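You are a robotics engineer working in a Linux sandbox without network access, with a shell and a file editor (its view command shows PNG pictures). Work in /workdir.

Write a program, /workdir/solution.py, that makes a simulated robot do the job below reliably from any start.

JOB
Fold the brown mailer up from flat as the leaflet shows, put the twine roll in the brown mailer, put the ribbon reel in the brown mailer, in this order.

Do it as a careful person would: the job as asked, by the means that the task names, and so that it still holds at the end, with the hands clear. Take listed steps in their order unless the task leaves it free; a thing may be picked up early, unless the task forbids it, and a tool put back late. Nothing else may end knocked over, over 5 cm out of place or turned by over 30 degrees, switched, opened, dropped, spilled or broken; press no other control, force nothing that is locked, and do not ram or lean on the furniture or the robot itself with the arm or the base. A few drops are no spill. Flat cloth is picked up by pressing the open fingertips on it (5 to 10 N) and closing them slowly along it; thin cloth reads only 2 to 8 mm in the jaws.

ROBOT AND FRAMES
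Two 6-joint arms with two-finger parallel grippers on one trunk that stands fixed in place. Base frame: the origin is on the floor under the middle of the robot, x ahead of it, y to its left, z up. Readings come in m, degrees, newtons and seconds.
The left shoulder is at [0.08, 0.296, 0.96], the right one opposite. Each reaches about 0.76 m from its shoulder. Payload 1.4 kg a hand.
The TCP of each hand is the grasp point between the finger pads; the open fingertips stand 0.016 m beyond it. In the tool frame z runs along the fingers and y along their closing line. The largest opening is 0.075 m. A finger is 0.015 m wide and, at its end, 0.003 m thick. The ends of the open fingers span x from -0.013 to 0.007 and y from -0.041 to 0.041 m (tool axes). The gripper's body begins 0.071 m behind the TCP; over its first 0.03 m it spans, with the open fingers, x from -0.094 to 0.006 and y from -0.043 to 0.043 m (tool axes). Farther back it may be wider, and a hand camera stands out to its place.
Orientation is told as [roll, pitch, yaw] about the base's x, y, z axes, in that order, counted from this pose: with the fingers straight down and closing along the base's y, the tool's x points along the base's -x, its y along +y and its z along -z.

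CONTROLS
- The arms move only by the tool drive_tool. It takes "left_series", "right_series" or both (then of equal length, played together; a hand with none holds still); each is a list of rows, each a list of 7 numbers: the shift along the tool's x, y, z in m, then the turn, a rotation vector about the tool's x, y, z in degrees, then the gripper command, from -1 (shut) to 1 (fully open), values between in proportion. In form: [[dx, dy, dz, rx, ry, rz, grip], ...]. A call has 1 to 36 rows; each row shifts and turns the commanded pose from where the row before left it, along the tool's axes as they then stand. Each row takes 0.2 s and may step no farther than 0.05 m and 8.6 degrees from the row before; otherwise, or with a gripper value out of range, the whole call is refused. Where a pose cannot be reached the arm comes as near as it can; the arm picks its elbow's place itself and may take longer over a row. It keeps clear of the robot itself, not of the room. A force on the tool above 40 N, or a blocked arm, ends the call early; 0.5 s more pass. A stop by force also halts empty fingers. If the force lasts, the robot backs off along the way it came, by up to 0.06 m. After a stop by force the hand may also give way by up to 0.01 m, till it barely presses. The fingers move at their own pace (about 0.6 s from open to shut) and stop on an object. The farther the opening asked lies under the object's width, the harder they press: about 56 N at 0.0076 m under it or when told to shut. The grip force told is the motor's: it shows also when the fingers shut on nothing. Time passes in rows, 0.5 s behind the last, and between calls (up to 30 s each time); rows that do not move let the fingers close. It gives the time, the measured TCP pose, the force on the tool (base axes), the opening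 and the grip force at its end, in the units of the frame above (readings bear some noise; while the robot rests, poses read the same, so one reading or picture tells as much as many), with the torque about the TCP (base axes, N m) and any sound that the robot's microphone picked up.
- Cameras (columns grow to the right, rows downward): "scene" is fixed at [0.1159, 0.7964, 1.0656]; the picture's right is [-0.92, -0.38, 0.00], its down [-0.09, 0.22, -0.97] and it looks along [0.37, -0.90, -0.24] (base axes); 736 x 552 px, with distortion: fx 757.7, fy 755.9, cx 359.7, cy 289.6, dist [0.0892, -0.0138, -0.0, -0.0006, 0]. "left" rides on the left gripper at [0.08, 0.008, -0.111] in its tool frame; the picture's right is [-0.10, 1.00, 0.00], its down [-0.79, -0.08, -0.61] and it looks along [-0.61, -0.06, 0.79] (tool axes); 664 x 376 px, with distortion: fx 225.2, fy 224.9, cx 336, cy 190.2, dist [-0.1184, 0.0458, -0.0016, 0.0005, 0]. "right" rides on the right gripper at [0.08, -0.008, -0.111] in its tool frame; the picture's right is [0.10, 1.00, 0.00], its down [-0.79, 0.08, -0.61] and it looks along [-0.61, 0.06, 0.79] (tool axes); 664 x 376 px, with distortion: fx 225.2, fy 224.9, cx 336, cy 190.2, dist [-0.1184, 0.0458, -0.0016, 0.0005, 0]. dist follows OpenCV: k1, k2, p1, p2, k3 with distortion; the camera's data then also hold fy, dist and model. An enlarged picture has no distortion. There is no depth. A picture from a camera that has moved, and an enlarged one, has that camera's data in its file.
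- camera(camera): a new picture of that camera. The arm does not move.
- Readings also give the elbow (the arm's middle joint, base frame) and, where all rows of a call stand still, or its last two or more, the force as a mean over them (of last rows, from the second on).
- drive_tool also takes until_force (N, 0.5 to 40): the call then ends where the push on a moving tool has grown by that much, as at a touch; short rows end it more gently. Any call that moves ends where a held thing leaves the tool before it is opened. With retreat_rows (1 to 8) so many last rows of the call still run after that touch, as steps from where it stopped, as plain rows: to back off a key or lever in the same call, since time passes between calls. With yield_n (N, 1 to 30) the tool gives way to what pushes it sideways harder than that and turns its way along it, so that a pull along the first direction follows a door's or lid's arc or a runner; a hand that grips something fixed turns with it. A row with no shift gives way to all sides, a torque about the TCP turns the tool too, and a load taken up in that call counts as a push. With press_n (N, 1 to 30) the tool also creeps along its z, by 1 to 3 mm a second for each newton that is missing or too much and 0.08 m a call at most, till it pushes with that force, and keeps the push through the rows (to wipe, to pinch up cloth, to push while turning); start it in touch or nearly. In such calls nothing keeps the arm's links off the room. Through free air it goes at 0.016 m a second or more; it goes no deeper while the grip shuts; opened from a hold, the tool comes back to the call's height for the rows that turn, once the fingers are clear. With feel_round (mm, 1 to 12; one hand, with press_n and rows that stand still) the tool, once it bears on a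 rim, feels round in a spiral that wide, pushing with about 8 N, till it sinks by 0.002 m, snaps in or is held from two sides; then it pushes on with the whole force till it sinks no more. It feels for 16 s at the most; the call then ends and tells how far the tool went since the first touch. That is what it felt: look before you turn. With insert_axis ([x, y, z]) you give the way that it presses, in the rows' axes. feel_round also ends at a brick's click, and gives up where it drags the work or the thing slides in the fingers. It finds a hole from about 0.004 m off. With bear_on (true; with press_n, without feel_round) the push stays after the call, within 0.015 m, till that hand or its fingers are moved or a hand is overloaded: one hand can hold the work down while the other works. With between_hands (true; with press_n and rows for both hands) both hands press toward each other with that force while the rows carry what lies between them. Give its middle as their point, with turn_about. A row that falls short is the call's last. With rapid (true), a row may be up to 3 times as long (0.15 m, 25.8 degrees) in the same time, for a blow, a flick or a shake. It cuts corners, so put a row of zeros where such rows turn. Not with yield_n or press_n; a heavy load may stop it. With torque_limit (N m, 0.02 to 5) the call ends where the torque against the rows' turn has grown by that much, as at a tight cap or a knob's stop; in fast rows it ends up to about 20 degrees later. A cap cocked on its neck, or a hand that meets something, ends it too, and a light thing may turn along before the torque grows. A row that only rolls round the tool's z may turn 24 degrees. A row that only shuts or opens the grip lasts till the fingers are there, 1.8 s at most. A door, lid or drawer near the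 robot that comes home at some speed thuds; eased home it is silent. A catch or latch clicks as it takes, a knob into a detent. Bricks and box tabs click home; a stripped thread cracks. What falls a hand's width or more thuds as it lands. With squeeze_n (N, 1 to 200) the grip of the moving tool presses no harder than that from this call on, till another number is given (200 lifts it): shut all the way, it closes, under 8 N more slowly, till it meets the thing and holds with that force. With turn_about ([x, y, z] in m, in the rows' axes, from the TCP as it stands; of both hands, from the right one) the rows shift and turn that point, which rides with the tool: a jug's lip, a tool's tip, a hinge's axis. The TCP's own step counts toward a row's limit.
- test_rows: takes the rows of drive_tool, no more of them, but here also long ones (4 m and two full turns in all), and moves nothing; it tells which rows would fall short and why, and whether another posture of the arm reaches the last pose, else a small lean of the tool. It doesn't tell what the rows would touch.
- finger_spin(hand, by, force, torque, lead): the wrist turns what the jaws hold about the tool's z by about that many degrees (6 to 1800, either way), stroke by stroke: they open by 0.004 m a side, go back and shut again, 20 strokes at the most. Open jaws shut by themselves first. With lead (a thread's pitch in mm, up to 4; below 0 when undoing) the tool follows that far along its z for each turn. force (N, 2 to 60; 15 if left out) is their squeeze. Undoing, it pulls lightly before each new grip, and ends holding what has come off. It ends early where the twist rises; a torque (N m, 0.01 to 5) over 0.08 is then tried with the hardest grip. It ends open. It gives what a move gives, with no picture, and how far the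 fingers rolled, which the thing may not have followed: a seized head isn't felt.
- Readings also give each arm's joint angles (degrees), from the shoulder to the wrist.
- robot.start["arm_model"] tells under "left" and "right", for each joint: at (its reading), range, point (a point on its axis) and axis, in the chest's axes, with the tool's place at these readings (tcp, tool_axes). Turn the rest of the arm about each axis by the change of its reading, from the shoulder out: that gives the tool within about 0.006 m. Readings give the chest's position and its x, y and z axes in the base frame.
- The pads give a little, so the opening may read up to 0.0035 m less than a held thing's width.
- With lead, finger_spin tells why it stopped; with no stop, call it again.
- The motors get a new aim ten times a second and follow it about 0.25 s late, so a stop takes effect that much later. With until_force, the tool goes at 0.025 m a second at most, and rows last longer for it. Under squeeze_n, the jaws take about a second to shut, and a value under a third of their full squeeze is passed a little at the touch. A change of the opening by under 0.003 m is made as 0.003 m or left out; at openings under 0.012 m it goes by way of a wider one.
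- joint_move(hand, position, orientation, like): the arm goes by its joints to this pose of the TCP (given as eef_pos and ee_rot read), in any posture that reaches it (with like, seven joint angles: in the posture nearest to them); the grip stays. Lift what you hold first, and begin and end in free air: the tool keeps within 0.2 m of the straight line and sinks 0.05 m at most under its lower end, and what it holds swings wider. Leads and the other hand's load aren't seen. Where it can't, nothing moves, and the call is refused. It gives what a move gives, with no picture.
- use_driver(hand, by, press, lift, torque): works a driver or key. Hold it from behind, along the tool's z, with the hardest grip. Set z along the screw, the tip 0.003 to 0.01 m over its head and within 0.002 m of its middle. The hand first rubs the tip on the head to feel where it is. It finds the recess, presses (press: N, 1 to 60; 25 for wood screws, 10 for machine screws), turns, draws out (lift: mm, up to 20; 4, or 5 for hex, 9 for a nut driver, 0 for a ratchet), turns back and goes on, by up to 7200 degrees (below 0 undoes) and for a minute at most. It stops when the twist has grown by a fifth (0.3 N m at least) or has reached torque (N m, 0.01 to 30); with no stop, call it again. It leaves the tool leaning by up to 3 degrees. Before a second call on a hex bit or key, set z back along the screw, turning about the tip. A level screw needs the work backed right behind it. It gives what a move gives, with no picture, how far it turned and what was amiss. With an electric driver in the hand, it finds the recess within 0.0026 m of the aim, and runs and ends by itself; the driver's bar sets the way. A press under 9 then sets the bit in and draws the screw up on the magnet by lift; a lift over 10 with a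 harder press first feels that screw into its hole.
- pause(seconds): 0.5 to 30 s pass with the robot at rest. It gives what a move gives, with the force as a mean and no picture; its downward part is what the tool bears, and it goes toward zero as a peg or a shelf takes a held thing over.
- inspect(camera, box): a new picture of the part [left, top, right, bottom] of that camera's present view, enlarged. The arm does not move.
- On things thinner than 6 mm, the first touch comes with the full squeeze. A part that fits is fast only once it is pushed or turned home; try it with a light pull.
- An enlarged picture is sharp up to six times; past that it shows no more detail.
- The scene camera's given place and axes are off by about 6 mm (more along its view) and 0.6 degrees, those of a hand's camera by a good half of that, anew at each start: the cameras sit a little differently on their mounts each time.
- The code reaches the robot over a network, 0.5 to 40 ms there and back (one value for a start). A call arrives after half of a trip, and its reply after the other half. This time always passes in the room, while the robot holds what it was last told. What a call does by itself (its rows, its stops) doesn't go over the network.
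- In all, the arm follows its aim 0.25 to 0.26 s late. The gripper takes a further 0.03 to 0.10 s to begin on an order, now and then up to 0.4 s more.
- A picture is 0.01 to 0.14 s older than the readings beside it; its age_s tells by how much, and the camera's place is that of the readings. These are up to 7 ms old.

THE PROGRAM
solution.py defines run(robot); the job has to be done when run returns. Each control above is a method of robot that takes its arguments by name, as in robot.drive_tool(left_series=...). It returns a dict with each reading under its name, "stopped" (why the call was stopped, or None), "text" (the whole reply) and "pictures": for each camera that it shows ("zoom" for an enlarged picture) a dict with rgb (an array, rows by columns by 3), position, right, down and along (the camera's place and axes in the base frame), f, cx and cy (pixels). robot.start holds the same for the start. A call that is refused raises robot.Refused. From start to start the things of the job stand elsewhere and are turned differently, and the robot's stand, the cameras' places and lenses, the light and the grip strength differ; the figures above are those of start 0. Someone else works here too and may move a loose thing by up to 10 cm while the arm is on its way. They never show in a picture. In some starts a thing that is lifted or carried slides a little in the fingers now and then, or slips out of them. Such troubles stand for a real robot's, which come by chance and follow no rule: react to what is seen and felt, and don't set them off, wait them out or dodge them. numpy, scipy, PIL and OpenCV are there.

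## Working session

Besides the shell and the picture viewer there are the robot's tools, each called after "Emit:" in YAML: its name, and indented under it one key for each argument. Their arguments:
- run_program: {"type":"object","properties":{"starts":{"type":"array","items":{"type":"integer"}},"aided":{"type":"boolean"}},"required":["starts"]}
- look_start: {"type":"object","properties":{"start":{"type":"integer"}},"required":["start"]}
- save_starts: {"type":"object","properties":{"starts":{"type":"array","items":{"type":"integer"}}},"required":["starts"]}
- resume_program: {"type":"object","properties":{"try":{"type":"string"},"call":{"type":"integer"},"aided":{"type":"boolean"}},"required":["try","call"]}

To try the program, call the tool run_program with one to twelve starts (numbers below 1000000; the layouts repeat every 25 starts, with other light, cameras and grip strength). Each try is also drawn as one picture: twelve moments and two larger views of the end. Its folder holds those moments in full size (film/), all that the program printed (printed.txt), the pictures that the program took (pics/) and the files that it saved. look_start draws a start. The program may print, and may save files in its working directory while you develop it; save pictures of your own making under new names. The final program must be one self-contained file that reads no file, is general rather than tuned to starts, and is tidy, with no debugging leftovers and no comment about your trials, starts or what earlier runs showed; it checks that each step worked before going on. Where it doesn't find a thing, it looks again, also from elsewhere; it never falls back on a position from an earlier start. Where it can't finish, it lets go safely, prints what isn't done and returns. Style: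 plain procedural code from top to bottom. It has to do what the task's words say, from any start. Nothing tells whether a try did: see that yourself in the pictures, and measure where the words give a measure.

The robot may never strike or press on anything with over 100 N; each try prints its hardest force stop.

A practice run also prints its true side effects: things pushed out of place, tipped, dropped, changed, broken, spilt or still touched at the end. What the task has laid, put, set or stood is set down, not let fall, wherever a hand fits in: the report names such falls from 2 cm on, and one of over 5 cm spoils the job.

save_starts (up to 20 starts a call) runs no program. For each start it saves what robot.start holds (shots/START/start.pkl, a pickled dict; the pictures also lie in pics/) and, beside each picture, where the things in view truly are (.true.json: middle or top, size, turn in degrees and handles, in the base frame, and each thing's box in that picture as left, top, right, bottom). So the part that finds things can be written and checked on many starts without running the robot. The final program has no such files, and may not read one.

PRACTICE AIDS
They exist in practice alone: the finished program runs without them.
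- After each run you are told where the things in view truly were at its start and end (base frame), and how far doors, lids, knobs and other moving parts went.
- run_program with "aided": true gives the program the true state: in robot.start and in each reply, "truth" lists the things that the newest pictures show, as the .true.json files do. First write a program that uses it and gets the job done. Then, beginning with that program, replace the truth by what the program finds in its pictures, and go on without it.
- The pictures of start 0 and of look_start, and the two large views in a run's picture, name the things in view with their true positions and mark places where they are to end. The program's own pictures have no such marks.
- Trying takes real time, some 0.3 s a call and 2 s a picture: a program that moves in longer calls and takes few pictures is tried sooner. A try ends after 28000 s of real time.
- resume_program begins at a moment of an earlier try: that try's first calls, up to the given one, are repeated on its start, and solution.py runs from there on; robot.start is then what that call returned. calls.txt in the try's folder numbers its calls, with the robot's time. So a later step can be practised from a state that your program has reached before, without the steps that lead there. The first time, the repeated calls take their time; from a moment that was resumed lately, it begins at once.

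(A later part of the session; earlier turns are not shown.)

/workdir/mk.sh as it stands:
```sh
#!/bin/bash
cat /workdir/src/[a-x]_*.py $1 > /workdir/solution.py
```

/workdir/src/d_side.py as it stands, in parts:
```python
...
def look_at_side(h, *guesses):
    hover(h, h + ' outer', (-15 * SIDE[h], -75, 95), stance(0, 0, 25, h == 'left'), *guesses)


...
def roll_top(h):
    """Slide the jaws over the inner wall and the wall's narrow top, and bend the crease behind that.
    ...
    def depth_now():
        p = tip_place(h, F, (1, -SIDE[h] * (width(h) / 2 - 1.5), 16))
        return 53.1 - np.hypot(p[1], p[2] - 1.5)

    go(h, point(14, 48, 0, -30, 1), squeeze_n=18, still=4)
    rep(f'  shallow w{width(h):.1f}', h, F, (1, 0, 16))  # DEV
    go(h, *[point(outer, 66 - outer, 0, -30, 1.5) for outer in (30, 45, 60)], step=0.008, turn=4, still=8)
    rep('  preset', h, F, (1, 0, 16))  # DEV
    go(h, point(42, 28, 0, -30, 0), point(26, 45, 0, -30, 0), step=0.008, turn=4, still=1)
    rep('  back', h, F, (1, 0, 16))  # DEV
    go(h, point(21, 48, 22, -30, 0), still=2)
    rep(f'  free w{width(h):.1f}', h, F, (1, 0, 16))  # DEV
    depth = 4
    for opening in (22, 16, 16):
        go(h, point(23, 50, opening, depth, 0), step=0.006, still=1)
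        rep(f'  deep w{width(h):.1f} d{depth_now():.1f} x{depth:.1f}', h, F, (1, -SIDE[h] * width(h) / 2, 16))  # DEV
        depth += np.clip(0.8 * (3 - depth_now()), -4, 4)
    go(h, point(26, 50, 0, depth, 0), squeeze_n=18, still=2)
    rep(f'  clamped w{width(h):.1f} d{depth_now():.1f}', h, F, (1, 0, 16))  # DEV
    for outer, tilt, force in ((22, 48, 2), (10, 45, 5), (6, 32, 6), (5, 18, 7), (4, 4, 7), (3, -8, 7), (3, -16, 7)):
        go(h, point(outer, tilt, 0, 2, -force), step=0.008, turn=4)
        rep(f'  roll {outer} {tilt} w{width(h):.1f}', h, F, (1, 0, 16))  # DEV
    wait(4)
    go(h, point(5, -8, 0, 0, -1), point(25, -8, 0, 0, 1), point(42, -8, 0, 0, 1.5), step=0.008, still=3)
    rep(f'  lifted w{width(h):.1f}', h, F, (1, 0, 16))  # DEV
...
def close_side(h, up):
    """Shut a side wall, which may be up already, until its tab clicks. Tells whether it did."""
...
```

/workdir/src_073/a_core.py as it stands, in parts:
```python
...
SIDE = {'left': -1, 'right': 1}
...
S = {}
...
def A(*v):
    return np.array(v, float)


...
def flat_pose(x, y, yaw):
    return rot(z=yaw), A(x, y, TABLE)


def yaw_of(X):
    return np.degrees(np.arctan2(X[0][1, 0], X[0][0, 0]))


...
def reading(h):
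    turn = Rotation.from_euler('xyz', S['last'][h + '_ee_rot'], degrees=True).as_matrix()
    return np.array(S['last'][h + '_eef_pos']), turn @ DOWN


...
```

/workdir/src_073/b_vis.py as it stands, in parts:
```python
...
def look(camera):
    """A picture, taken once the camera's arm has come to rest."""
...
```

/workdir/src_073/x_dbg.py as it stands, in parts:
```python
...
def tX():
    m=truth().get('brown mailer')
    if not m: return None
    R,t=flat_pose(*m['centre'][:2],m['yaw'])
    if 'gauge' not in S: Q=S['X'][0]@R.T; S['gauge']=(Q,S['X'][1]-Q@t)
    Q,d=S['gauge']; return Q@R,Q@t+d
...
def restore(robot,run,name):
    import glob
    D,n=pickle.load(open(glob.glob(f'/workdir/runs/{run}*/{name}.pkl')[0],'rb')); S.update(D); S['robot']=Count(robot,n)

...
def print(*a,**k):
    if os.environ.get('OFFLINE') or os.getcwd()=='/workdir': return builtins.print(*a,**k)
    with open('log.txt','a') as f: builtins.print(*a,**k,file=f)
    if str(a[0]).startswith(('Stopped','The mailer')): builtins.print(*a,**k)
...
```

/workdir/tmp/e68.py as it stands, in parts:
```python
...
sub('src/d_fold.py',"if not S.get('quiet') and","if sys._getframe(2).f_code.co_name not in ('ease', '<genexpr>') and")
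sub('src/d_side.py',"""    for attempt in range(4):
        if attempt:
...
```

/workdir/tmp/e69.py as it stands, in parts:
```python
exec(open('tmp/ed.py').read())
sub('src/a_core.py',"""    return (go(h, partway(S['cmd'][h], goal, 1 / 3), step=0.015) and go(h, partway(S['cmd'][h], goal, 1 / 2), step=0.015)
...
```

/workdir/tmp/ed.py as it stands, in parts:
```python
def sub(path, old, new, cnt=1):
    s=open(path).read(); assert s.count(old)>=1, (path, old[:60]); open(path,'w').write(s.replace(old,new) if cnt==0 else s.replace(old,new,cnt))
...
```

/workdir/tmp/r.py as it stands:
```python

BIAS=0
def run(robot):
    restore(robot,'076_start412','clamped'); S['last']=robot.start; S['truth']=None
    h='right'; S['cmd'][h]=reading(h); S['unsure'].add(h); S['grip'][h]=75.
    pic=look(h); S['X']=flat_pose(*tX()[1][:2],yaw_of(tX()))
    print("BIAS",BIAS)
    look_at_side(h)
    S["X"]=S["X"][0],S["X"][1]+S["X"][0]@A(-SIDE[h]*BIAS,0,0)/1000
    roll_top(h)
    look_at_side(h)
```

```bash
cd /workdir && cat > tmp/r412b.py <<'E'

BIAS=__G__
def run(robot):
    restore(robot,'076_start412','clamped'); S['last']=robot.start; S['truth']=None
    h='right'; S['cmd'][h]=reading(h); S['unsure'].add(h); S['grip'][h]=75.
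    pic=look(h); S['X']=flat_pose(*tX()[1][:2],yaw_of(tX()))
    print("BIAS",BIAS)
    look_at_side(h)
    S["X"]=S["X"][0],S["X"][1]+S["X"][0]@A(-SIDE[h]*BIAS,0,0)/1000
    roll_top(h)
    look_at_side(h)
    print('closed', close_side(h, False))
E
sed 's/__G__/4/' tmp/r412b.py > tmp/r.py && ./mk.sh tmp/r.py; cat tmp/roll.py; python3 tmp/roll.py 073 2>/dev/null | head -40
```

```text
import re,sys,glob
rows=[]
for d in sorted(sum([glob.glob(f'runs/{r}_start*') for r in sys.argv[1].split(',')],[])):
    try: L=open(d+'/log.txt').read().split('\n')
    except: continue
    st={}; M=[0,0,0]; y=0; rec=None; see=None
    for l in L:
        if 'SEE' in l:
            m=re.search(r'd\[(-?\d+),(-?\d+),(-?\d+)\]',l); see=m.groups() if m else None; continue
        p=l.split('|')
        if len(p)<3: continue
        for k,v in re.findall(r'\b([a-zA-Z]+)(-?\d+\.?\d*)',p[0]+' '+p[1]):
            if k in ('ro','rt','ri','lo','lt','li'): st[k]=float(v)
        m=re.search(r'M\[(-?\d+),(-?\d+),(-?\d+)\] y(-?\d+)',p[2])
        if m: M=[int(x) for x in m.groups()[:3]]; y=int(m.group(4))
        if l.startswith('  (-101'): M0=M[0]; ds=[]
        if l.startswith('  deep'): ds.append(re.search(r' d(-?[\d.]+)',l).group(1))
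        if l.startswith('  clamped'):
            h=re.search(r' ([lr]):\[',l).group(1); rec=dict(h=h,d=float(re.search(r' d(-?[\d.]+)',l).group(1)),u=M[0],u0=M0,y=y,o=st.get(h+'o'),ds=ds)
        if l.startswith('  roll 3 -16') and rec: rec.update(t1=st.get(rec['h']+'t'),i1=st.get(rec['h']+'i'),u1=M[0],w=re.search(r'w([\d.]+)',l).group(1),tip=re.search(r':\[(.*?)\]',l).group(1))
        if l.startswith('top |') and rec:
            rec.update(t=st.get(rec['h']+'t'),i=st.get(rec['h']+'i')); s=1 if rec['h']=='r' else -1
            rows.append((rec['h'],rec['d']+s*rec['u'],d[5:],rec)); rec=None
for h in 'rl':
    R=sorted([r for r in rows if r[0]==h],key=lambda r:r[1])
    for r in R[:14]+R[-6:]:
        c=r[3]; print(h,f'{r[1]:5.1f}',r[2],'d',c['d'],'u',c['u0'],c['u'],c['u1'],'y',c['y'],'o',c['o'],'ds',*c['ds'],'| max',c['t1'],c['i1'],c['w'],c['tip'],'| end',c['t'],c['i'])
    print(len(R), 'median',R[len(R)//2][1])
r  -3.6 073_start311 d 3.4 u -2 -7 -7 y -3 o 21.0 ds -4.1 -3.0 -0.2 | max 86.0 20.0 3.4 -12,-50,3 | end 48.0 16.0
r  -3.5 073_start314 d 3.5 u -3 -7 -7 y -4 o 24.0 ds -2.8 -1.0 1.1 | max 90.0 15.0 3.6 -16,-48,2 | end 50.0 14.0
r  -2.7 073_start305 d 4.3 u -2 -7 -7 y -4 o 27.0 ds -3.5 0.7 3.3 | max 95.0 10.0 3.2 -13,-48,4 | end 54.0 13.0
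r  -2.4 073_start302 d 3.6 u -2 -6 -6 y -4 o 22.0 ds -6.1 -2.8 0.5 | max 82.0 23.0 3.7 -12,-49,4 | end 46.0 16.0
r  -2.3 073_start313 d 4.7 u -3 -7 -7 y -5 o 26.0 ds -5.1 -2.6 -0.1 | max 81.0 24.0 3.9 -15,-48,3 | end 46.0 16.0
r  -2.0 073_start303 d 5.0 u -4 -7 -7 y -4 o 22.0 ds -3.4 -0.9 0.1 | max 92.0 13.0 3.0 -12,-47,3 | end 52.0 12.0
r  -1.2 073_start322 d 4.8 u -1 -6 -6 y -4 o 21.0 ds -1.1 1.3 1.4 | max 84.0 22.0 3.4 -11,-47,4 | end 48.0 14.0
r  -1.0 073_start315 d 5.0 u -1 -6 -6 y -4 o 24.0 ds -2.7 1.1 1.2 | max 92.0 13.0 3.3 -13,-47,5 | end 52.0 14.0
r  -1.0 073_start321 d 5.0 u -2 -6 -7 y -4 o 24.0 ds -3.7 -1.6 3.3 | max 93.0 12.0 3.1 -12,-48,5 | end 53.0 15.0
r  -0.7 073_start307 d 5.3 u 1 -6 -6 y -4 o 21.0 ds -2.9 -1.7 0.6 | max 82.0 23.0 3.7 -12,-47,3 | end 46.0 17.0
r  -0.7 073_start310 d 4.3 u 1 -5 -5 y -4 o 25.0 ds -4.5 -3.6 1.6 | max 94.0 10.0 3.0 -15,-48,3 | end 54.0 13.0
r  -0.2 073_start324 d 3.8 u -1 -4 -5 y -4 o 22.0 ds -3.2 -2.0 2.3 | max 87.0 18.0 3.2 -12,-47,3 | end 49.0 15.0
r  -1.2 073_start322 d 4.8 u -1 -6 -6 y -4 o 21.0 ds -1.1 1.3 1.4 | max 84.0 22.0 3.4 -11,-47,4 | end 48.0 14.0
r  -1.0 073_start315 d 5.0 u -1 -6 -6 y -4 o 24.0 ds -2.7 1.1 1.2 | max 92.0 13.0 3.3 -13,-47,5 | end 52.0 14.0
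r  -1.0 073_start321 d 5.0 u -2 -6 -7 y -4 o 24.0 ds -3.7 -1.6 3.3 | max 93.0 12.0 3.1 -12,-48,5 | end 53.0 15.0
r  -0.7 073_start307 d 5.3 u 1 -6 -6 y -4 o 21.0 ds -2.9 -1.7 0.6 | max 82.0 23.0 3.7 -12,-47,3 | end 46.0 17.0
r  -0.7 073_start310 d 4.3 u 1 -5 -5 y -4 o 25.0 ds -4.5 -3.6 1.6 | max 94.0 10.0 3.0 -15,-48,3 | end 54.0 13.0
r  -0.2 073_start324 d 3.8 u -1 -4 -5 y -4 o 22.0 ds -3.2 -2.0 2.3 | max 87.0 18.0 3.2 -12,-47,3 | end 49.0 15.0
12 median -1.2000000000000002
l  -1.0 073_start315 d 1.0 u 2 2 2 y 0 o 22.0 ds -8.4 -6.2 -5.1 | max 84.0 21.0 3.3 12,-52,3 | end 47.0 16.0
l   0.9 073_start321 d 2.9 u 2 2 2 y 0 o 30.0 ds -2.0 0.6 1.4 | max 88.0 18.0 3.1 11,-53,2 | end 50.0 14.0
l   1.7 073_start322 d 3.7 u 2 2 2 y 0 o 25.0 ds -8.5 -4.3 -3.8 | max 98.0 6.0 2.8 6,-51,2 | end 56.0 15.0
l   2.4 073_start307 d 5.4 u 3 3 3 y 0 o 29.0 ds -6.5 -5.5 -0.9 | max 92.0 14.0 2.9 9,-51,2 | end 52.0 14.0
l   2.5 073_start311 d 3.5 u -1 1 1 y 0 o 29.0 ds -1.6 1.4 2.3 | max 94.0 12.0 3.0 11,-51,2 | end 53.0 15.0
l   2.6 073_start302 d 4.6 u 2 2 2 y 0 o 30.0 ds -4.5 -1.0 2.0 | max 94.0 10.0 2.9 10,-52,3 | end 54.0 12.0
l   2.7 073_start314 d 3.7 u -3 1 1 y 0 o 22.0 ds -4.6 -1.4 0.5 | max 95.0 10.0 2.9 9,-51,3 | end 54.0 14.0
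l   2.9 073_start305 d 3.9 u -3 1 1 y 0 o 29.0 ds -0.8 1.6 1.6 | max 87.0 20.0 3.2 9,-51,3 | end 49.0 13.0
l   3.3 073_start303 d 4.3 u -4 1 1 y 0 o 32.0 ds -4.6 -1.3 0.0 | max 94.0 11.0 2.9 7,-52,4 | end 53.0 14.0
l   3.4 073_start324 d 5.4 u 2 2 2 y 0 o 26.0 ds -5.8 -4.1 0.2 | max 86.0 20.0 3.2 11,-52,3 | end 48.0 17.0
l   3.6 073_start313 d 4.6 u -3 1 1 y 0 o 33.0 ds -4.7 -1.9 0.8 | max 95.0 9.0 2.9 6,-51,4 | end 54.0 12.0
l   5.1 073_start310 d 5.1 u -2 0 0 y 0 o 32.0 ds -3.7 -0.2 0.9 | max 85.0 22.0 3.4 9,-52,3 | end 48.0 15.0
l   2.7 073_start314 d 3.7 u -3 1 1 y 0 o 22.0 ds -4.6 -1.4 0.5 | max 95.0 10.0 2.9 9,-51,3 | end 54.0 14.0
l   2.9 073_start305 d 3.9 u -3 1 1 y 0 o 29.0 ds -0.8 1.6 1.6 | max 87.0 20.0 3.2 9,-51,3 | end 49.0 13.0
l   3.3 073_start303 d 4.3 u -4 1 1 y 0 o 32.0 ds -4.6 -1.3 0.0 | max 94.0 11.0 2.9 7,-52,4 | end 53.0 14.0
l   3.4 073_start324 d 5.4 u 2 2 2 y 0 o 26.0 ds -5.8 -4.1 0.2 | max 86.0 20.0 3.2 11,-52,3 | end 48.0 17.0
l   3.6 073_start313 d 4.6 u -3 1 1 y 0 o 33.0 ds -4.7 -1.9 0.8 | max 95.0 9.0 2.9 6,-51,4 | end 54.0 12.0
l   5.1 073_start310 d 5.1 u -2 0 0 y 0 o 32.0 ds -3.7 -0.2 0.9 | max 85.0 22.0 3.4 9,-52,3 | end 48.0 15.0
12 median 2.7
```

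Emit:
resume_program:
  try: "075_start412"
  call: 524
  aided: true

```text
start 412: the program ran to its end; ended at 912 s after 79 calls; force stops 0; side effects: box left back ear is still touched; picture: runs/082_start412/film.png
truly, at the start (base frame, m): brown mailer middle [0.514, 0.12, 0.741], turned 52.0 degrees; twine roll middle [0.568, 0.309, 0.759], turned -20.0 degrees; brown mailer inside top [0.511, 0.123, 0.743], turned 52.0 degrees; ribbon reel middle [0.563, -0.144, 0.75], turned 29.0 degrees; brown mailer tuck flap middle [0.334, 0.259, 0.741], turned to -0.0 degrees (shut 90.0, open 0.0); brown mailer right lid wing middle [0.45, 0.291, 0.741], turned to 0.0 degrees (shut 90.0, open 0.0); wooden tray middle [0.515, 0.595, 0.754], turned -90.0 degrees; brown mailer lid middle [0.392, 0.214, 0.741], turned to -0.0 degrees (shut 90.0, open 0.0)
truly, at the end (base frame, m): brown mailer middle [0.466, -0.007, 0.743], turned -97.0 degrees; twine roll middle [0.647, 0.333, 0.759], turned -20.0 degrees; ribbon reel middle [0.625, -0.208, 0.75], turned 29.0 degrees; brown mailer left back ear middle [0.507, 0.072, 0.768], turned to 93.3 degrees (shut 90.0, open 0.0); brown mailer left front ear middle [0.447, 0.08, 0.77], turned to 92.6 degrees (shut 90.0, open 0.0); brown mailer right wall top middle [0.458, -0.092, 0.796], turned to 95.0 degrees (shut 90.0, open 0.0); brown mailer left outer wall middle [0.479, 0.107, 0.744], turned to 0.9 degrees (shut 90.0, open 0.0); brown mailer right front ear middle [0.427, -0.088, 0.77], turned to 89.4 degrees (shut 90.0, open 0.0); brown mailer right inner wall middle [0.457, -0.088, 0.77], turned to 84.2 degrees (shut 90.0, open 0.0); brown mailer right outer wall middle [0.456, -0.095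, 0.77], turned to 89.5 degrees (shut 90.0, open 0.0); brown mailer left wall top middle [0.483, 0.137, 0.744], turned to 0.7 degrees (shut 90.0, open 0.0); brown mailer right lid wing middle [0.514, -0.109, 0.845], turned to 0.1 degrees (shut 90.0, open 0.0); brown mailer left lid wing middle [0.536, 0.082, 0.845], turned to 0.4 degrees (shut 90.0, open 0.0); brown mailer right back ear middle [0.487, -0.095, 0.768], turned to 89.4 degrees (shut 90.0, open 0.0); brown mailer back wall middle [0.519, -0.013, 0.768], turned to 87.5 degrees (shut 90.0, open 0.0); brown mailer left inner wall middle [0.486, 0.165, 0.752], turned to 15.7 degrees (shut 90.0, open 0.0)
truly, parts that move: brown mailer tuck flap turns from 90 (shut) to 0 (open) degrees: -0 at the start, -0 to -0 on the way, -0 at the end; brown mailer right lid wing turns from 90 (shut) to 0 (open) degrees: 0 at the start, 0 to 0.2 on the way, 0.1 at the end; brown mailer lid turns from 90 (shut) to 0 (open) degrees: -0 at the start, -0.1 to -0 on the way, -0.1 at the end; brown mailer left back ear turns from 90 (shut) to 0 (open) degrees: 89.1 at the start, 89.1 to 96.6 on the way, 93.3 at the end; brown mailer left front ear turns from 90 (shut) to 0 (open) degrees: 92.8 at the start, 92.6 to 92.8 on the way, 92.6 at the end; brown mailer left outer wall turns from 90 (shut) to 0 (open) degrees: 0.1 at the start, 0.1 to 1 on the way, 0.9 at the end; brown mailer left wall top turns from 90 (shut) to 0 (open) degrees: 0.8 at the start, 0.7 to 0.8 on the way, 0.7 at the end; brown mailer left lid wing turns from 90 (shut) to 0 (open) degrees: 0.4 at the start, 0.4 to 0.4 on the way, 0.4 at the end
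```

```bash
cd /workdir && cat runs/082_start412/log.txt | cut -c1-150
```

```text
BIAS 4
  SEE27 right [470, 1] -90 d[4,-2,-2] y-0.0 233 0.95 F88 tuck29 B83 lid-4/-0 ri18 li12/16
  (-101, np.float64(4.7262997340893325)) w36 [-102.    7.] | F89 rfe92 ri18 | M[0,2,0] y0 t0 
  (-96, 24) w36 [-97.  24.] | ro7 rt3 ri22 |  
  (-76, 32) w31 [-80.  30.] | ro11 rt6 ri29 |  
  shallow w2.7 | ro16 rt4 ri23 | M[-2,2,0] y0 t0  r:[-6,-77,36] f[-1,2,0]
  preset | rbe83 ro58 | M[-3,1,0] y-1 t0  r:[-8,-30,80] f[-2,-2,0]
  back | ro29 rt0 ri17 | M[-2,2,0] y0 t0  r:[-6,-72,47] f[-4,0,2]
  free w21.6 |  |   r:[-10,-66,49] f[0,0,1]
  deep w21.6 d2.8 x4.0 |  |   r:[-11,-48,18] f[-1,-1,1]
  deep w15.6 d4.0 x4.2 |  |   r:[-10,-46,19] f[4,-2,-2]
  deep w15.6 d3.5 x3.3 |  |   r:[-9,-47,19] f[0,-1,0]
  clamped w2.4 d2.6 | ro31 rt6 ri3 | M[-2,2,-1] y0 t0  r:[-9,-45,24] f[-3,1,1]
  roll 22 48 w3.0 | ro26 rt11 ri5 | M[-2,2,-1] y-1 t0  r:[-9,-47,20] f[1,1,1]
  roll 10 45 w3.0 | ro14 rt25 ri8 |   r:[-10,-53,9] f[1,1,6]
  roll 6 32 w3.0 | ro1 rt51 |   r:[-11,-53,-1] f[2,1,0]
  roll 5 18 w3.0 | ro-0 rt67 ri6 | M[-2,1,-1] y-1 t0  r:[-12,-52,-1] f[0,0,4]
  roll 4 4 w3.0 | rt80 |   r:[-13,-52,0] f[2,0,4]
  roll 3 -8 w2.7 | rt90 |   r:[-13,-51,1] f[-5,-2,8]
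  roll 3 -16 w2.7 | rt97 ri8 |   r:[-13,-51,2] f[-4,-2,7]
  lifted w2.7 | ro37 rt54 | M[-2,2,0] y0 t0  r:[-9,-39,35] f[1,-1,-2]
top | ri14 | M[-2,2,0] y-1 t0  r:[-16,-48,99] f[3,0,-3]
  SEE28 right [470, 4] -91 d[2,-2,-2] y0.2 240 0.93 F89 tuck27 B84 lid-3/-0 ri13 li12/16 ro15 rt56
  (-62, np.float64(5.141901676605463)) w75 [-64.   6.] | ro16 | M[-2,2,0] y-0 t0 
  (-50, np.float64(5.141901676605463)) w75 [-52.   6.] |  |  
  (-44, 17) w75 [-46.  15.] | ro22 |  
  (-36, 28) w75 [-37.  27.] | ro36 |  
  (-22, 37) w75 [-21.  39.] | lbe92 rbe84 ro58 | M[-4,-1,1] y-1 t1 
  (3, 39) w75 [ 5. 41.] | rbe90 ro90 | M[-5,-2,0] y-2 t0 
  (3, 38) w58 [ 5. 37.] | lbe96 ro86 | M[-8,-6,0] y-5 t0 
  (3, 37) w46 [ 3. 34.] | rbe88 ro82 rt68 ri21 | M[-9,-7,0] y-6 t0 
  (3, 36) w33 [ 4. 37.] | ro84 rt86 ri27 |  
  (3, 34) w27 [ 6. 39.] | ro88 rt94 ri41 |  
  (3, 25) w26 [ 5. 30.] | rbe90 ri55 |  
  shut 7 w17.7 B84.3 lfe92.7 lbe95.8 lo1.0 lt0.7 rfe89.3 rbe89.2 ro88.7 rt87.1 ri77.4 |  | M[-8,-6,-1] y-5 t0  r:[-5,13,28] f[2,2,2]
  shut 12 w17.4  |  |   r:[-5,13,28] f[3,2,2]
  shut 25 w16.2 ro90.0 rt81.9 ri83.4 |  |   r:[-5,13,28] f[0,1,1]
  shut 45 w9.6 lbe94.4 rt69.8 ri110.2 |  | M[-7,-4,0] y-4 t0  r:[-2,10,29] f[2,2,-1]
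  eased w9.6 g30  |  |  
  eased w9.6 g32 lbe93.7 |  | M[-6,-3,0] y-3 t0 
  eased w11.4 g4 rt70.7 ri104.8 |  | M[-6,-3,-1] y-3 t0 
  eased w11.7 g5 ri104.2 |  | M[-6,-4,-1] y-3 t0 
  down 9 w12.0 g6  |  |   r:[-3,9,24] f[-2,-2,12]
  down 15 w9.9 g19 F88.5 rt83.9 ri96.5 |  |   r:[-15,7,0] f[5,3,9] heard: click
closed 1 | B88 | M[-5,-3,2] y-3 t3 
  SEE29 right [468, 7] -94 d[2,1,-2] y-0.4 180 0.92 F86 tuck31 B88 lid-8/-0 ri95 li16 ro90 rt85
  on top | B86 | M[-2,0,0] y0 t1  r:[-9,20,59] f[0,2,0]
  seat 8 B85.3 rt85.9 ri93.3 |  | M[-2,0,-1] y0 t0  r:[-13,18,49] f[0,0,8]
  seat 16 rt95.0 ri84.2 |  |   r:[-15,16,45] f[1,1,15]
seated | B88 | M[-2,0,1] y0 t2 
closed True
```

```bash
cd /workdir && sed 's/__G__/-3/' tmp/r412b.py > tmp/r.py && ./mk.sh tmp/r.py
```

```text
(no output)
```

Emit:
resume_program:
  try: "075_start412"
  call: 524
  aided: true

```text
start 412: the program ran to its end; ended at 910 s after 78 calls; force stops 0; side effects: box left back ear is still touched; picture: runs/083_start412/film.png
truly, at the start (base frame, m): brown mailer middle [0.514, 0.12, 0.741], turned 52.0 degrees; twine roll middle [0.568, 0.309, 0.759], turned -20.0 degrees; brown mailer inside top [0.511, 0.123, 0.743], turned 52.0 degrees; ribbon reel middle [0.563, -0.144, 0.75], turned 29.0 degrees; brown mailer tuck flap middle [0.334, 0.259, 0.741], turned to -0.0 degrees (shut 90.0, open 0.0); brown mailer right lid wing middle [0.45, 0.291, 0.741], turned to 0.0 degrees (shut 90.0, open 0.0); wooden tray middle [0.515, 0.595, 0.754], turned -90.0 degrees; brown mailer lid middle [0.392, 0.214, 0.741], turned to -0.0 degrees (shut 90.0, open 0.0)
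truly, at the end (base frame, m): brown mailer middle [0.464, -0.007, 0.744], turned -98.0 degrees; twine roll middle [0.647, 0.333, 0.759], turned -20.0 degrees; ribbon reel middle [0.625, -0.208, 0.75], turned 29.0 degrees; brown mailer left back ear middle [0.506, 0.071, 0.768], turned to 94.0 degrees (shut 90.0, open 0.0); brown mailer left front ear middle [0.447, 0.08, 0.77], turned to 92.6 degrees (shut 90.0, open 0.0); brown mailer right wall top middle [0.455, -0.092, 0.796], turned to 94.9 degrees (shut 90.0, open 0.0); brown mailer left outer wall middle [0.479, 0.107, 0.744], turned to 1.0 degrees (shut 90.0, open 0.0); brown mailer right front ear middle [0.424, -0.088, 0.77], turned to 89.4 degrees (shut 90.0, open 0.0); brown mailer right inner wall middle [0.454, -0.088, 0.77], turned to 84.3 degrees (shut 90.0, open 0.0); brown mailer right outer wall middle [0.453, -0.095, 0.77], turned to 89.5 degrees (shut 90.0, open 0.0); brown mailer left wall top middle [0.483, 0.137, 0.744], turned to 0.7 degrees (shut 90.0, open 0.0); brown mailer right lid wing middle [0.511, -0.11, 0.845], turned to 0.1 degrees (shut 90.0, open 0.0); brown mailer left lid wing middle [0.536, 0.08, 0.845], turned to 0.4 degrees (shut 90.0, open 0.0); brown mailer right back ear middle [0.484, -0.096, 0.768], turned to 89.4 degrees (shut 90.0, open 0.0); brown mailer back wall middle [0.517, -0.014, 0.768], turned to 87.5 degrees (shut 90.0, open 0.0); brown mailer left inner wall middle [0.487, 0.164, 0.752], turned to 15.7 degrees (shut 90.0, open 0.0)
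truly, parts that move: brown mailer tuck flap turns from 90 (shut) to 0 (open) degrees: -0 at the start, -0 to -0 on the way, -0 at the end; brown mailer right lid wing turns from 90 (shut) to 0 (open) degrees: 0 at the start, 0 to 0.2 on the way, 0.1 at the end; brown mailer lid turns from 90 (shut) to 0 (open) degrees: -0 at the start, -0.1 to -0 on the way, -0.1 at the end; brown mailer left back ear turns from 90 (shut) to 0 (open) degrees: 89.1 at the start, 89.1 to 98 on the way, 94 at the end; brown mailer left front ear turns from 90 (shut) to 0 (open) degrees: 92.8 at the start, 92.6 to 92.8 on the way, 92.6 at the end; brown mailer left outer wall turns from 90 (shut) to 0 (open) degrees: 0.1 at the start, 0.1 to 1.5 on the way, 1 at the end; brown mailer left wall top turns from 90 (shut) to 0 (open) degrees: 0.8 at the start, 0.7 to 0.8 on the way, 0.7 at the end; brown mailer left lid wing turns from 90 (shut) to 0 (open) degrees: 0.4 at the start, 0.4 to 0.4 on the way, 0.4 at the end
```

```bash
cd /workdir && cat runs/083_start412/log.txt | cut -c1-130;  sed 's/__G__/9/' tmp/r412b.py > tmp/r.py && ./mk.sh tmp/r.py
```

```text
BIAS -3
  SEE27 right [470, 1] -90 d[4,-2,-2] y-0.0 233 0.96 F88 tuck29 B84 lid-4/-0 ri18 li12/16
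  (-101, np.float64(4.518897248125569)) w36 [-102.    7.] | F89 rfe92 | M[-7,2,0] y0 t0 
  (-96, 24) w36 [-97.  25.] | ro5 rt3 ri22 |  
  (-76, 32) w31 [-78.  31.] | ro9 rt6 ri28 |  
  shallow w3.0 | ro14 rt4 ri24 | M[-8,1,0] y-1 t0  r:[-8,-75,36] f[1,0,1]
  preset | ro50 rt6 ri27 |   r:[-8,-30,79] f[-3,-2,0]
  back | ro25 rt1 ri19 | M[-9,2,0] y0 t0  r:[-6,-71,47] f[0,0,0]
  free w21.9 | ro24 |   r:[-11,-66,49] f[0,0,1]
  deep w21.9 d2.3 x4.0 |  |   r:[-9,-48,19] f[0,-2,1]
  deep w15.9 d3.6 x4.6 |  |   r:[-9,-47,18] f[0,1,2]
  deep w15.9 d3.5 x4.0 |  |   r:[-9,-47,18] f[0,0,1]
  clamped w2.4 d3.8 | ro26 ri13 | M[-9,2,-1] y0 t0  r:[-9,-44,23] f[2,0,-1]
  roll 22 48 w2.7 | ro21 rt7 ri14 | M[-9,2,0] y-1 t0  r:[-10,-48,18] f[0,2,0]
  roll 10 45 w3.0 | ro8 rt14 ri25 | M[-9,2,-1] y-1 t0  r:[-11,-52,6] f[2,2,0]
  roll 6 32 w3.3 | ro-0 rt26 ri34 | M[-8,1,-1] y-1 t0  r:[-13,-50,-1] f[4,1,0]
  roll 5 18 w3.3 | rt36 ri36 |   r:[-13,-50,1] f[3,1,3]
  roll 4 4 w3.3 | rt49 |   r:[-13,-48,2] f[-3,-1,6]
  roll 3 -8 w3.3 | rt61 |   r:[-13,-48,4] f[-4,-1,11]
  roll 3 -16 w3.3 | rt70 |   r:[-12,-47,4] f[-3,-2,9]
  lifted w2.7 | ro34 rt45 ri19 | M[-8,3,0] y0 t0  r:[-8,-36,35] f[0,-1,-2]
top | rt39 |   r:[-17,-48,99] f[6,2,-3]
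  SEE28 right [470, 2] -90 d[3,-2,-2] y-0.5 224 0.96 F88 tuck31 B85 lid-5/-0 ri10/19 li12/16 ro13 rt49/39
  (-62, np.float64(5.0)) w75 [-64.   5.] | ro14 | M[-3,2,0] y1 t0 
  (-50, np.float64(5.0)) w75 [-52.   6.] |  |  
  (-44, 17) w75 [-45.  16.] | ro21 |  
  (-36, 28) w75 [-37.  27.] | ro35 | M[-4,1,1] y-0 t2 
  (-22, 37) w75 [-21.  39.] | lbe96 lo2 rbe83 ro51 | M[-9,-6,2] y-5 t2 
  (3, 39) w75 [ 4. 40.] | rbe88 ro83 | M[-10,-7,0] y-6 t0 
  (3, 38) w55 [ 5. 38.] | lbe98 | M[-12,-9,0] y-7 t1 
  (3, 37) w46 [ 5. 36.] | rt57 ri27 | M[-12,-9,0] y-7 t0 
  (3, 36) w34 [ 6. 40.] | rt73 ri35 |  
  (3, 34) w26 [ 5. 39.] | rfe90 ro88 rt94 ri42 |  
  (3, 25) w26 [ 5. 28.] | ri58 |  
  shut 7 w19.2 B84.3 lfe92.7 lbe97.0 lo1.1 lt0.7 rfe89.3 rbe89.2 ro88.8 rt90.2 ri72.7 |  | M[-12,-8,-1] y-7 t0  r:[-4,16,26] f[2,3
  shut 12 w18.9 rt89.5 ri73.7 |  | M[-11,-8,-1] y-7 t0  r:[-4,16,26] f[0,1,0]
  shut 25 w16.8 ro90.0 rt80.9 ri84.9 |  |   r:[-4,16,26] f[-1,0,0]
  shut 45 w10.5 lbe95.8 rt70.4 ri108.2 |  | M[-10,-6,0] y-5 t0  r:[-1,12,28] f[3,3,-2]
  eased w10.2 g24 lbe94.3 ri109.7 |  | M[-8,-5,0] y-4 t0 
  eased w11.1 g4 ri108.6 |  |  
  eased w11.1 g5 rt69.8 |  |  
  eased w11.4 g5  |  |  
  down 9 w11.4 g4 rt82.6 ri97.3 |  | M[-8,-5,-1] y-4 t0  r:[-3,9,19] f[-1,-1,8] heard: click
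closed 1 | B88 | M[-7,-5,2] y-4 t3 
  SEE29 right [466, 7] -95 d[2,0,-1] y-0.4 165 0.85 F86/89 tuck32 B88 lid-8/-0 ri95 li16 ro90 rt85/82
  on top |  | M[-2,1,1] y0 t2  r:[-11,18,52] f[-5,0,6]
  seat 8 B85.1 ri96.1 |  | M[-2,1,-1] y0 t0  r:[-13,17,48] f[0,1,9]
  seat 16 rt94.9 ri84.3 |  |   r:[-14,15,44] f[-1,1,16]
seated | B88 | M[-2,1,2] y0 t2 
closed True
```

Emit:
resume_program:
  try: "075_start412"
  call: 524
  aided: true

```text
start 412: the program ran to its end; ended at 910 s after 76 calls; force stops 0; side effects: box left back ear is still touched; picture: runs/084_start412/film.png
truly, at the start (base frame, m): brown mailer middle [0.514, 0.12, 0.741], turned 52.0 degrees; twine roll middle [0.568, 0.309, 0.759], turned -20.0 degrees; brown mailer inside top [0.511, 0.123, 0.743], turned 52.0 degrees; ribbon reel middle [0.563, -0.144, 0.75], turned 29.0 degrees; brown mailer tuck flap middle [0.334, 0.259, 0.741], turned to -0.0 degrees (shut 90.0, open 0.0); brown mailer right lid wing middle [0.45, 0.291, 0.741], turned to 0.0 degrees (shut 90.0, open 0.0); wooden tray middle [0.515, 0.595, 0.754], turned -90.0 degrees; brown mailer lid middle [0.392, 0.214, 0.741], turned to -0.0 degrees (shut 90.0, open 0.0)
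truly, at the end (base frame, m): brown mailer middle [0.465, -0.006, 0.743], turned -97.0 degrees; twine roll middle [0.647, 0.333, 0.759], turned -20.0 degrees; ribbon reel middle [0.625, -0.208, 0.75], turned 29.0 degrees; brown mailer left back ear middle [0.507, 0.073, 0.768], turned to 93.8 degrees (shut 90.0, open 0.0); brown mailer left front ear middle [0.447, 0.081, 0.77], turned to 92.6 degrees (shut 90.0, open 0.0); brown mailer right wall top middle [0.457, -0.091, 0.796], turned to 94.9 degrees (shut 90.0, open 0.0); brown mailer left outer wall middle [0.48, 0.108, 0.744], turned to 0.8 degrees (shut 90.0, open 0.0); brown mailer right front ear middle [0.426, -0.087, 0.77], turned to 89.4 degrees (shut 90.0, open 0.0); brown mailer right inner wall middle [0.456, -0.087, 0.77], turned to 84.3 degrees (shut 90.0, open 0.0); brown mailer right outer wall middle [0.455, -0.094, 0.77], turned to 89.5 degrees (shut 90.0, open 0.0); brown mailer left wall top middle [0.483, 0.138, 0.744], turned to 0.7 degrees (shut 90.0, open 0.0); brown mailer right lid wing middle [0.513, -0.109, 0.845], turned to 0.1 degrees (shut 90.0, open 0.0); brown mailer left lid wing middle [0.537, 0.082, 0.845], turned to 0.4 degrees (shut 90.0, open 0.0); brown mailer right back ear middle [0.486, -0.094, 0.768], turned to 89.4 degrees (shut 90.0, open 0.0); brown mailer back wall middle [0.519, -0.013, 0.768], turned to 87.5 degrees (shut 90.0, open 0.0); brown mailer left inner wall middle [0.487, 0.165, 0.752], turned to 15.7 degrees (shut 90.0, open 0.0)
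truly, parts that move: brown mailer tuck flap turns from 90 (shut) to 0 (open) degrees: -0 at the start, -0 to -0 on the way, -0 at the end; brown mailer right lid wing turns from 90 (shut) to 0 (open) degrees: 0 at the start, 0 to 0.2 on the way, 0.1 at the end; brown mailer lid turns from 90 (shut) to 0 (open) degrees: -0 at the start, -0.1 to -0 on the way, -0.1 at the end; brown mailer left back ear turns from 90 (shut) to 0 (open) degrees: 89.1 at the start, 89.1 to 96 on the way, 93.8 at the end; brown mailer left front ear turns from 90 (shut) to 0 (open) degrees: 92.8 at the start, 92.6 to 92.8 on the way, 92.6 at the end; brown mailer left outer wall turns from 90 (shut) to 0 (open) degrees: 0.1 at the start, 0.1 to 0.8 on the way, 0.8 at the end; brown mailer left wall top turns from 90 (shut) to 0 (open) degrees: 0.8 at the start, 0.7 to 0.8 on the way, 0.7 at the end; brown mailer left lid wing turns from 90 (shut) to 0 (open) degrees: 0.4 at the start, 0.4 to 0.4 on the way, 0.4 at the end
```

```bash
cd /workdir && cat runs/084_start412/log.txt | cut -c1-130
```

```text
BIAS 9
  SEE27 right [470, 1] -90 d[4,-2,-2] y-0.0 233 0.96 F88 tuck29 B84 lid-4/-0 ri18 li12/16
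  (-101, np.float64(4.660601318456176)) w36 [-103.    7.] | rfe92 ri20 | M[5,2,0] y0 t0 
  (-96, 24) w36 [-97.  24.] | ro7 rt4 ri24 |  
  (-76, 32) w32 [-81.  29.] | ro12 rt7 ri29 | M[6,1,0] y0 t0 
  shallow w2.4 | ro17 rt3 ri23 | M[3,0,0] y-2 t0  r:[-9,-77,33] f[-1,-1,1]
  preset | lbe92 rbe83 ro60 ri21 | M[2,-1,0] y-2 t0  r:[-10,-32,77] f[-1,-2,0]
  back | rbe82 ro31 rt-0 ri16 | M[3,1,0] y-1 t0  r:[-7,-72,46] f[1,0,1]
  free w22.5 | ro29 |   r:[-10,-66,50] f[-1,0,1]
  deep w22.5 d2.3 x4.0 |  |   r:[-11,-48,19] f[-1,-1,1]
  deep w15.6 d3.5 x4.6 |  |   r:[-10,-47,19] f[-1,-2,5]
  deep w15.6 d3.1 x4.2 |  |   r:[-9,-47,20] f[-1,-2,1]
  clamped w2.7 d3.6 | ro35 rt4 ri2 |   r:[-10,-44,24] f[1,2,4]
  roll 22 48 w3.0 | ro32 rt8 | M[3,1,-1] y-1 t0  r:[-9,-46,21] f[-1,2,5]
  roll 10 45 w4.2 | ro23 rt17 ri6 |   r:[-10,-49,15] f[-1,-1,7]
  roll 6 32 w6.3 | ro7 rt49 |   r:[-11,-53,2] f[2,0,5]
  roll 5 18 w6.9 | ro1 rt69 |   r:[-12,-54,-1] f[-1,0,5]
  roll 4 4 w3.0 | ro-0 rt74 ri14 |   r:[-12,-56,1] f[-2,-1,7]
  roll 3 -8 w3.0 | rt84 |   r:[-12,-55,2] f[-3,-3,8]
  roll 3 -16 w3.0 | rt90 ri16 |   r:[-12,-55,2] f[-4,-4,8]
  lifted w2.7 | lbe90 ro38 rt54 ri7 | M[3,2,0] y-1 t0  r:[-8,-42,35] f[0,-1,-1]
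top | F89 rt51 ri13 |   r:[-15,-48,100] f[0,0,-2]
  SEE28 right [470, 4] -91 d[2,-2,-2] y-0.3 230 0.95 F88 tuck29 B85 lid-4 ri15 li13/16 ro15 rt52
  (-62, np.float64(5.147345472477772)) w75 [-64.   7.] | ro16 | M[-2,2,0] y0 t0 
  (-50, np.float64(5.147345472477772)) w75 [-52.   6.] |  |  
  (-44, 17) w75 [-45.  15.] | ro21 |  
  (-36, 28) w75 [-36.  27.] | ro37 | M[-3,1,0] y0 t0 
  (-22, 37) w75 [-21.  40.] | lbe92 rbe84 ro59 | M[-4,0,1] y-1 t1 
  (3, 39) w75 [ 5. 40.] | lbe93 rbe90 ro90 | M[-5,-2,0] y-3 t0 
  (3, 38) w54 [ 6. 38.] | lbe96 ro87 | M[-8,-6,0] y-5 t0 
  (3, 37) w46 [ 4. 35.] | rbe88 ro84 rt66 ri20 | M[-9,-6,0] y-5 t0 
  (3, 36) w34 [ 3. 37.] | rt85 ri28 |  
  (3, 34) w26 [ 6. 38.] | ro88 rt94 ri43 | M[-8,-6,0] y-5 t0 
  (3, 25) w26 [ 6. 27.] | rfe89 ri58 |  
  shut 7 w18.9 B84.4 lfe92.7 lbe95.5 lo0.7 lt0.7 rfe89.4 rbe89.3 ro88.8 rt90.5 ri72.3 |  | M[-8,-6,-1] y-5 t0  r:[-5,14,26] f[1,2,
  shut 12 w18.6 rt89.8 ri73.3 |  |   r:[-5,13,26] f[2,2,1]
  shut 25 w16.8 rfe90.0 rbe90.0 ro90.4 rt81.8 ri82.8 |  |   r:[-5,14,26] f[-1,-1,1]
  shut 45 w9.3 lbe94.5 rt69.8 ri110.2 |  | M[-7,-4,0] y-4 t0  r:[-3,10,27] f[3,3,-2]
  eased w11.1 g4 rfe89.4 rbe89.4 ro89.6 rt70.6 ri106.1 |  | M[-7,-4,-1] y-4 t0 
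  eased w11.1 g4 ri106.8 |  |  
  eased w9.9 g6 ri109.9 |  | M[-6,-3,0] y-3 t0 
  down 9 w10.2 g4 rt82.4 ri98.0 |  | M[-6,-2,-1] y-3 t0  r:[-5,8,18] f[-1,1,9] heard: click
closed 1 | B88 | M[-6,-2,2] y-3 t3 
  SEE29 right [467, 8] -95 d[2,0,-2] y-1.0 190 0.94 F87 tuck31 B88 lid-8/-0 ri95 li15 ro90 rt85/82
  on top | B86 | M[-2,0,0] y1 t1  r:[-12,21,55] f[0,0,7]
  seat 8 B85.1 lbe93.8 rt84.9 ri94.3 |  | M[-2,0,-1] y1 t0  r:[-13,18,48] f[-2,-1,8]
  seat 16 rt94.9 ri84.3 |  |   r:[-14,17,44] f[0,0,15]
seated | B88 | M[-2,0,1] y1 t2 
closed True
```

```bash
cd /workdir && python3 - <<'E'
exec(open('tmp/ed.py').read())
sub('src/d_side.py',"    depth = 4\n    for opening in (22, 16, 16):","    depth = 5\n    for opening in (22, 16, 16):")
sub('src/d_side.py',"0.8 * (3 - depth_now())","0.8 * (4 - depth_now())")
E
./mk.sh && python3 -m py_compile solution.py && python3 tmp/fake.py "[0]" 2>&1 | tail -3
```

```text
#0 [0.504, 0.139] 169.0 [ 0.3   0.74 -0.3   0.48] t 1746 calls 1040 cpu 9 
```

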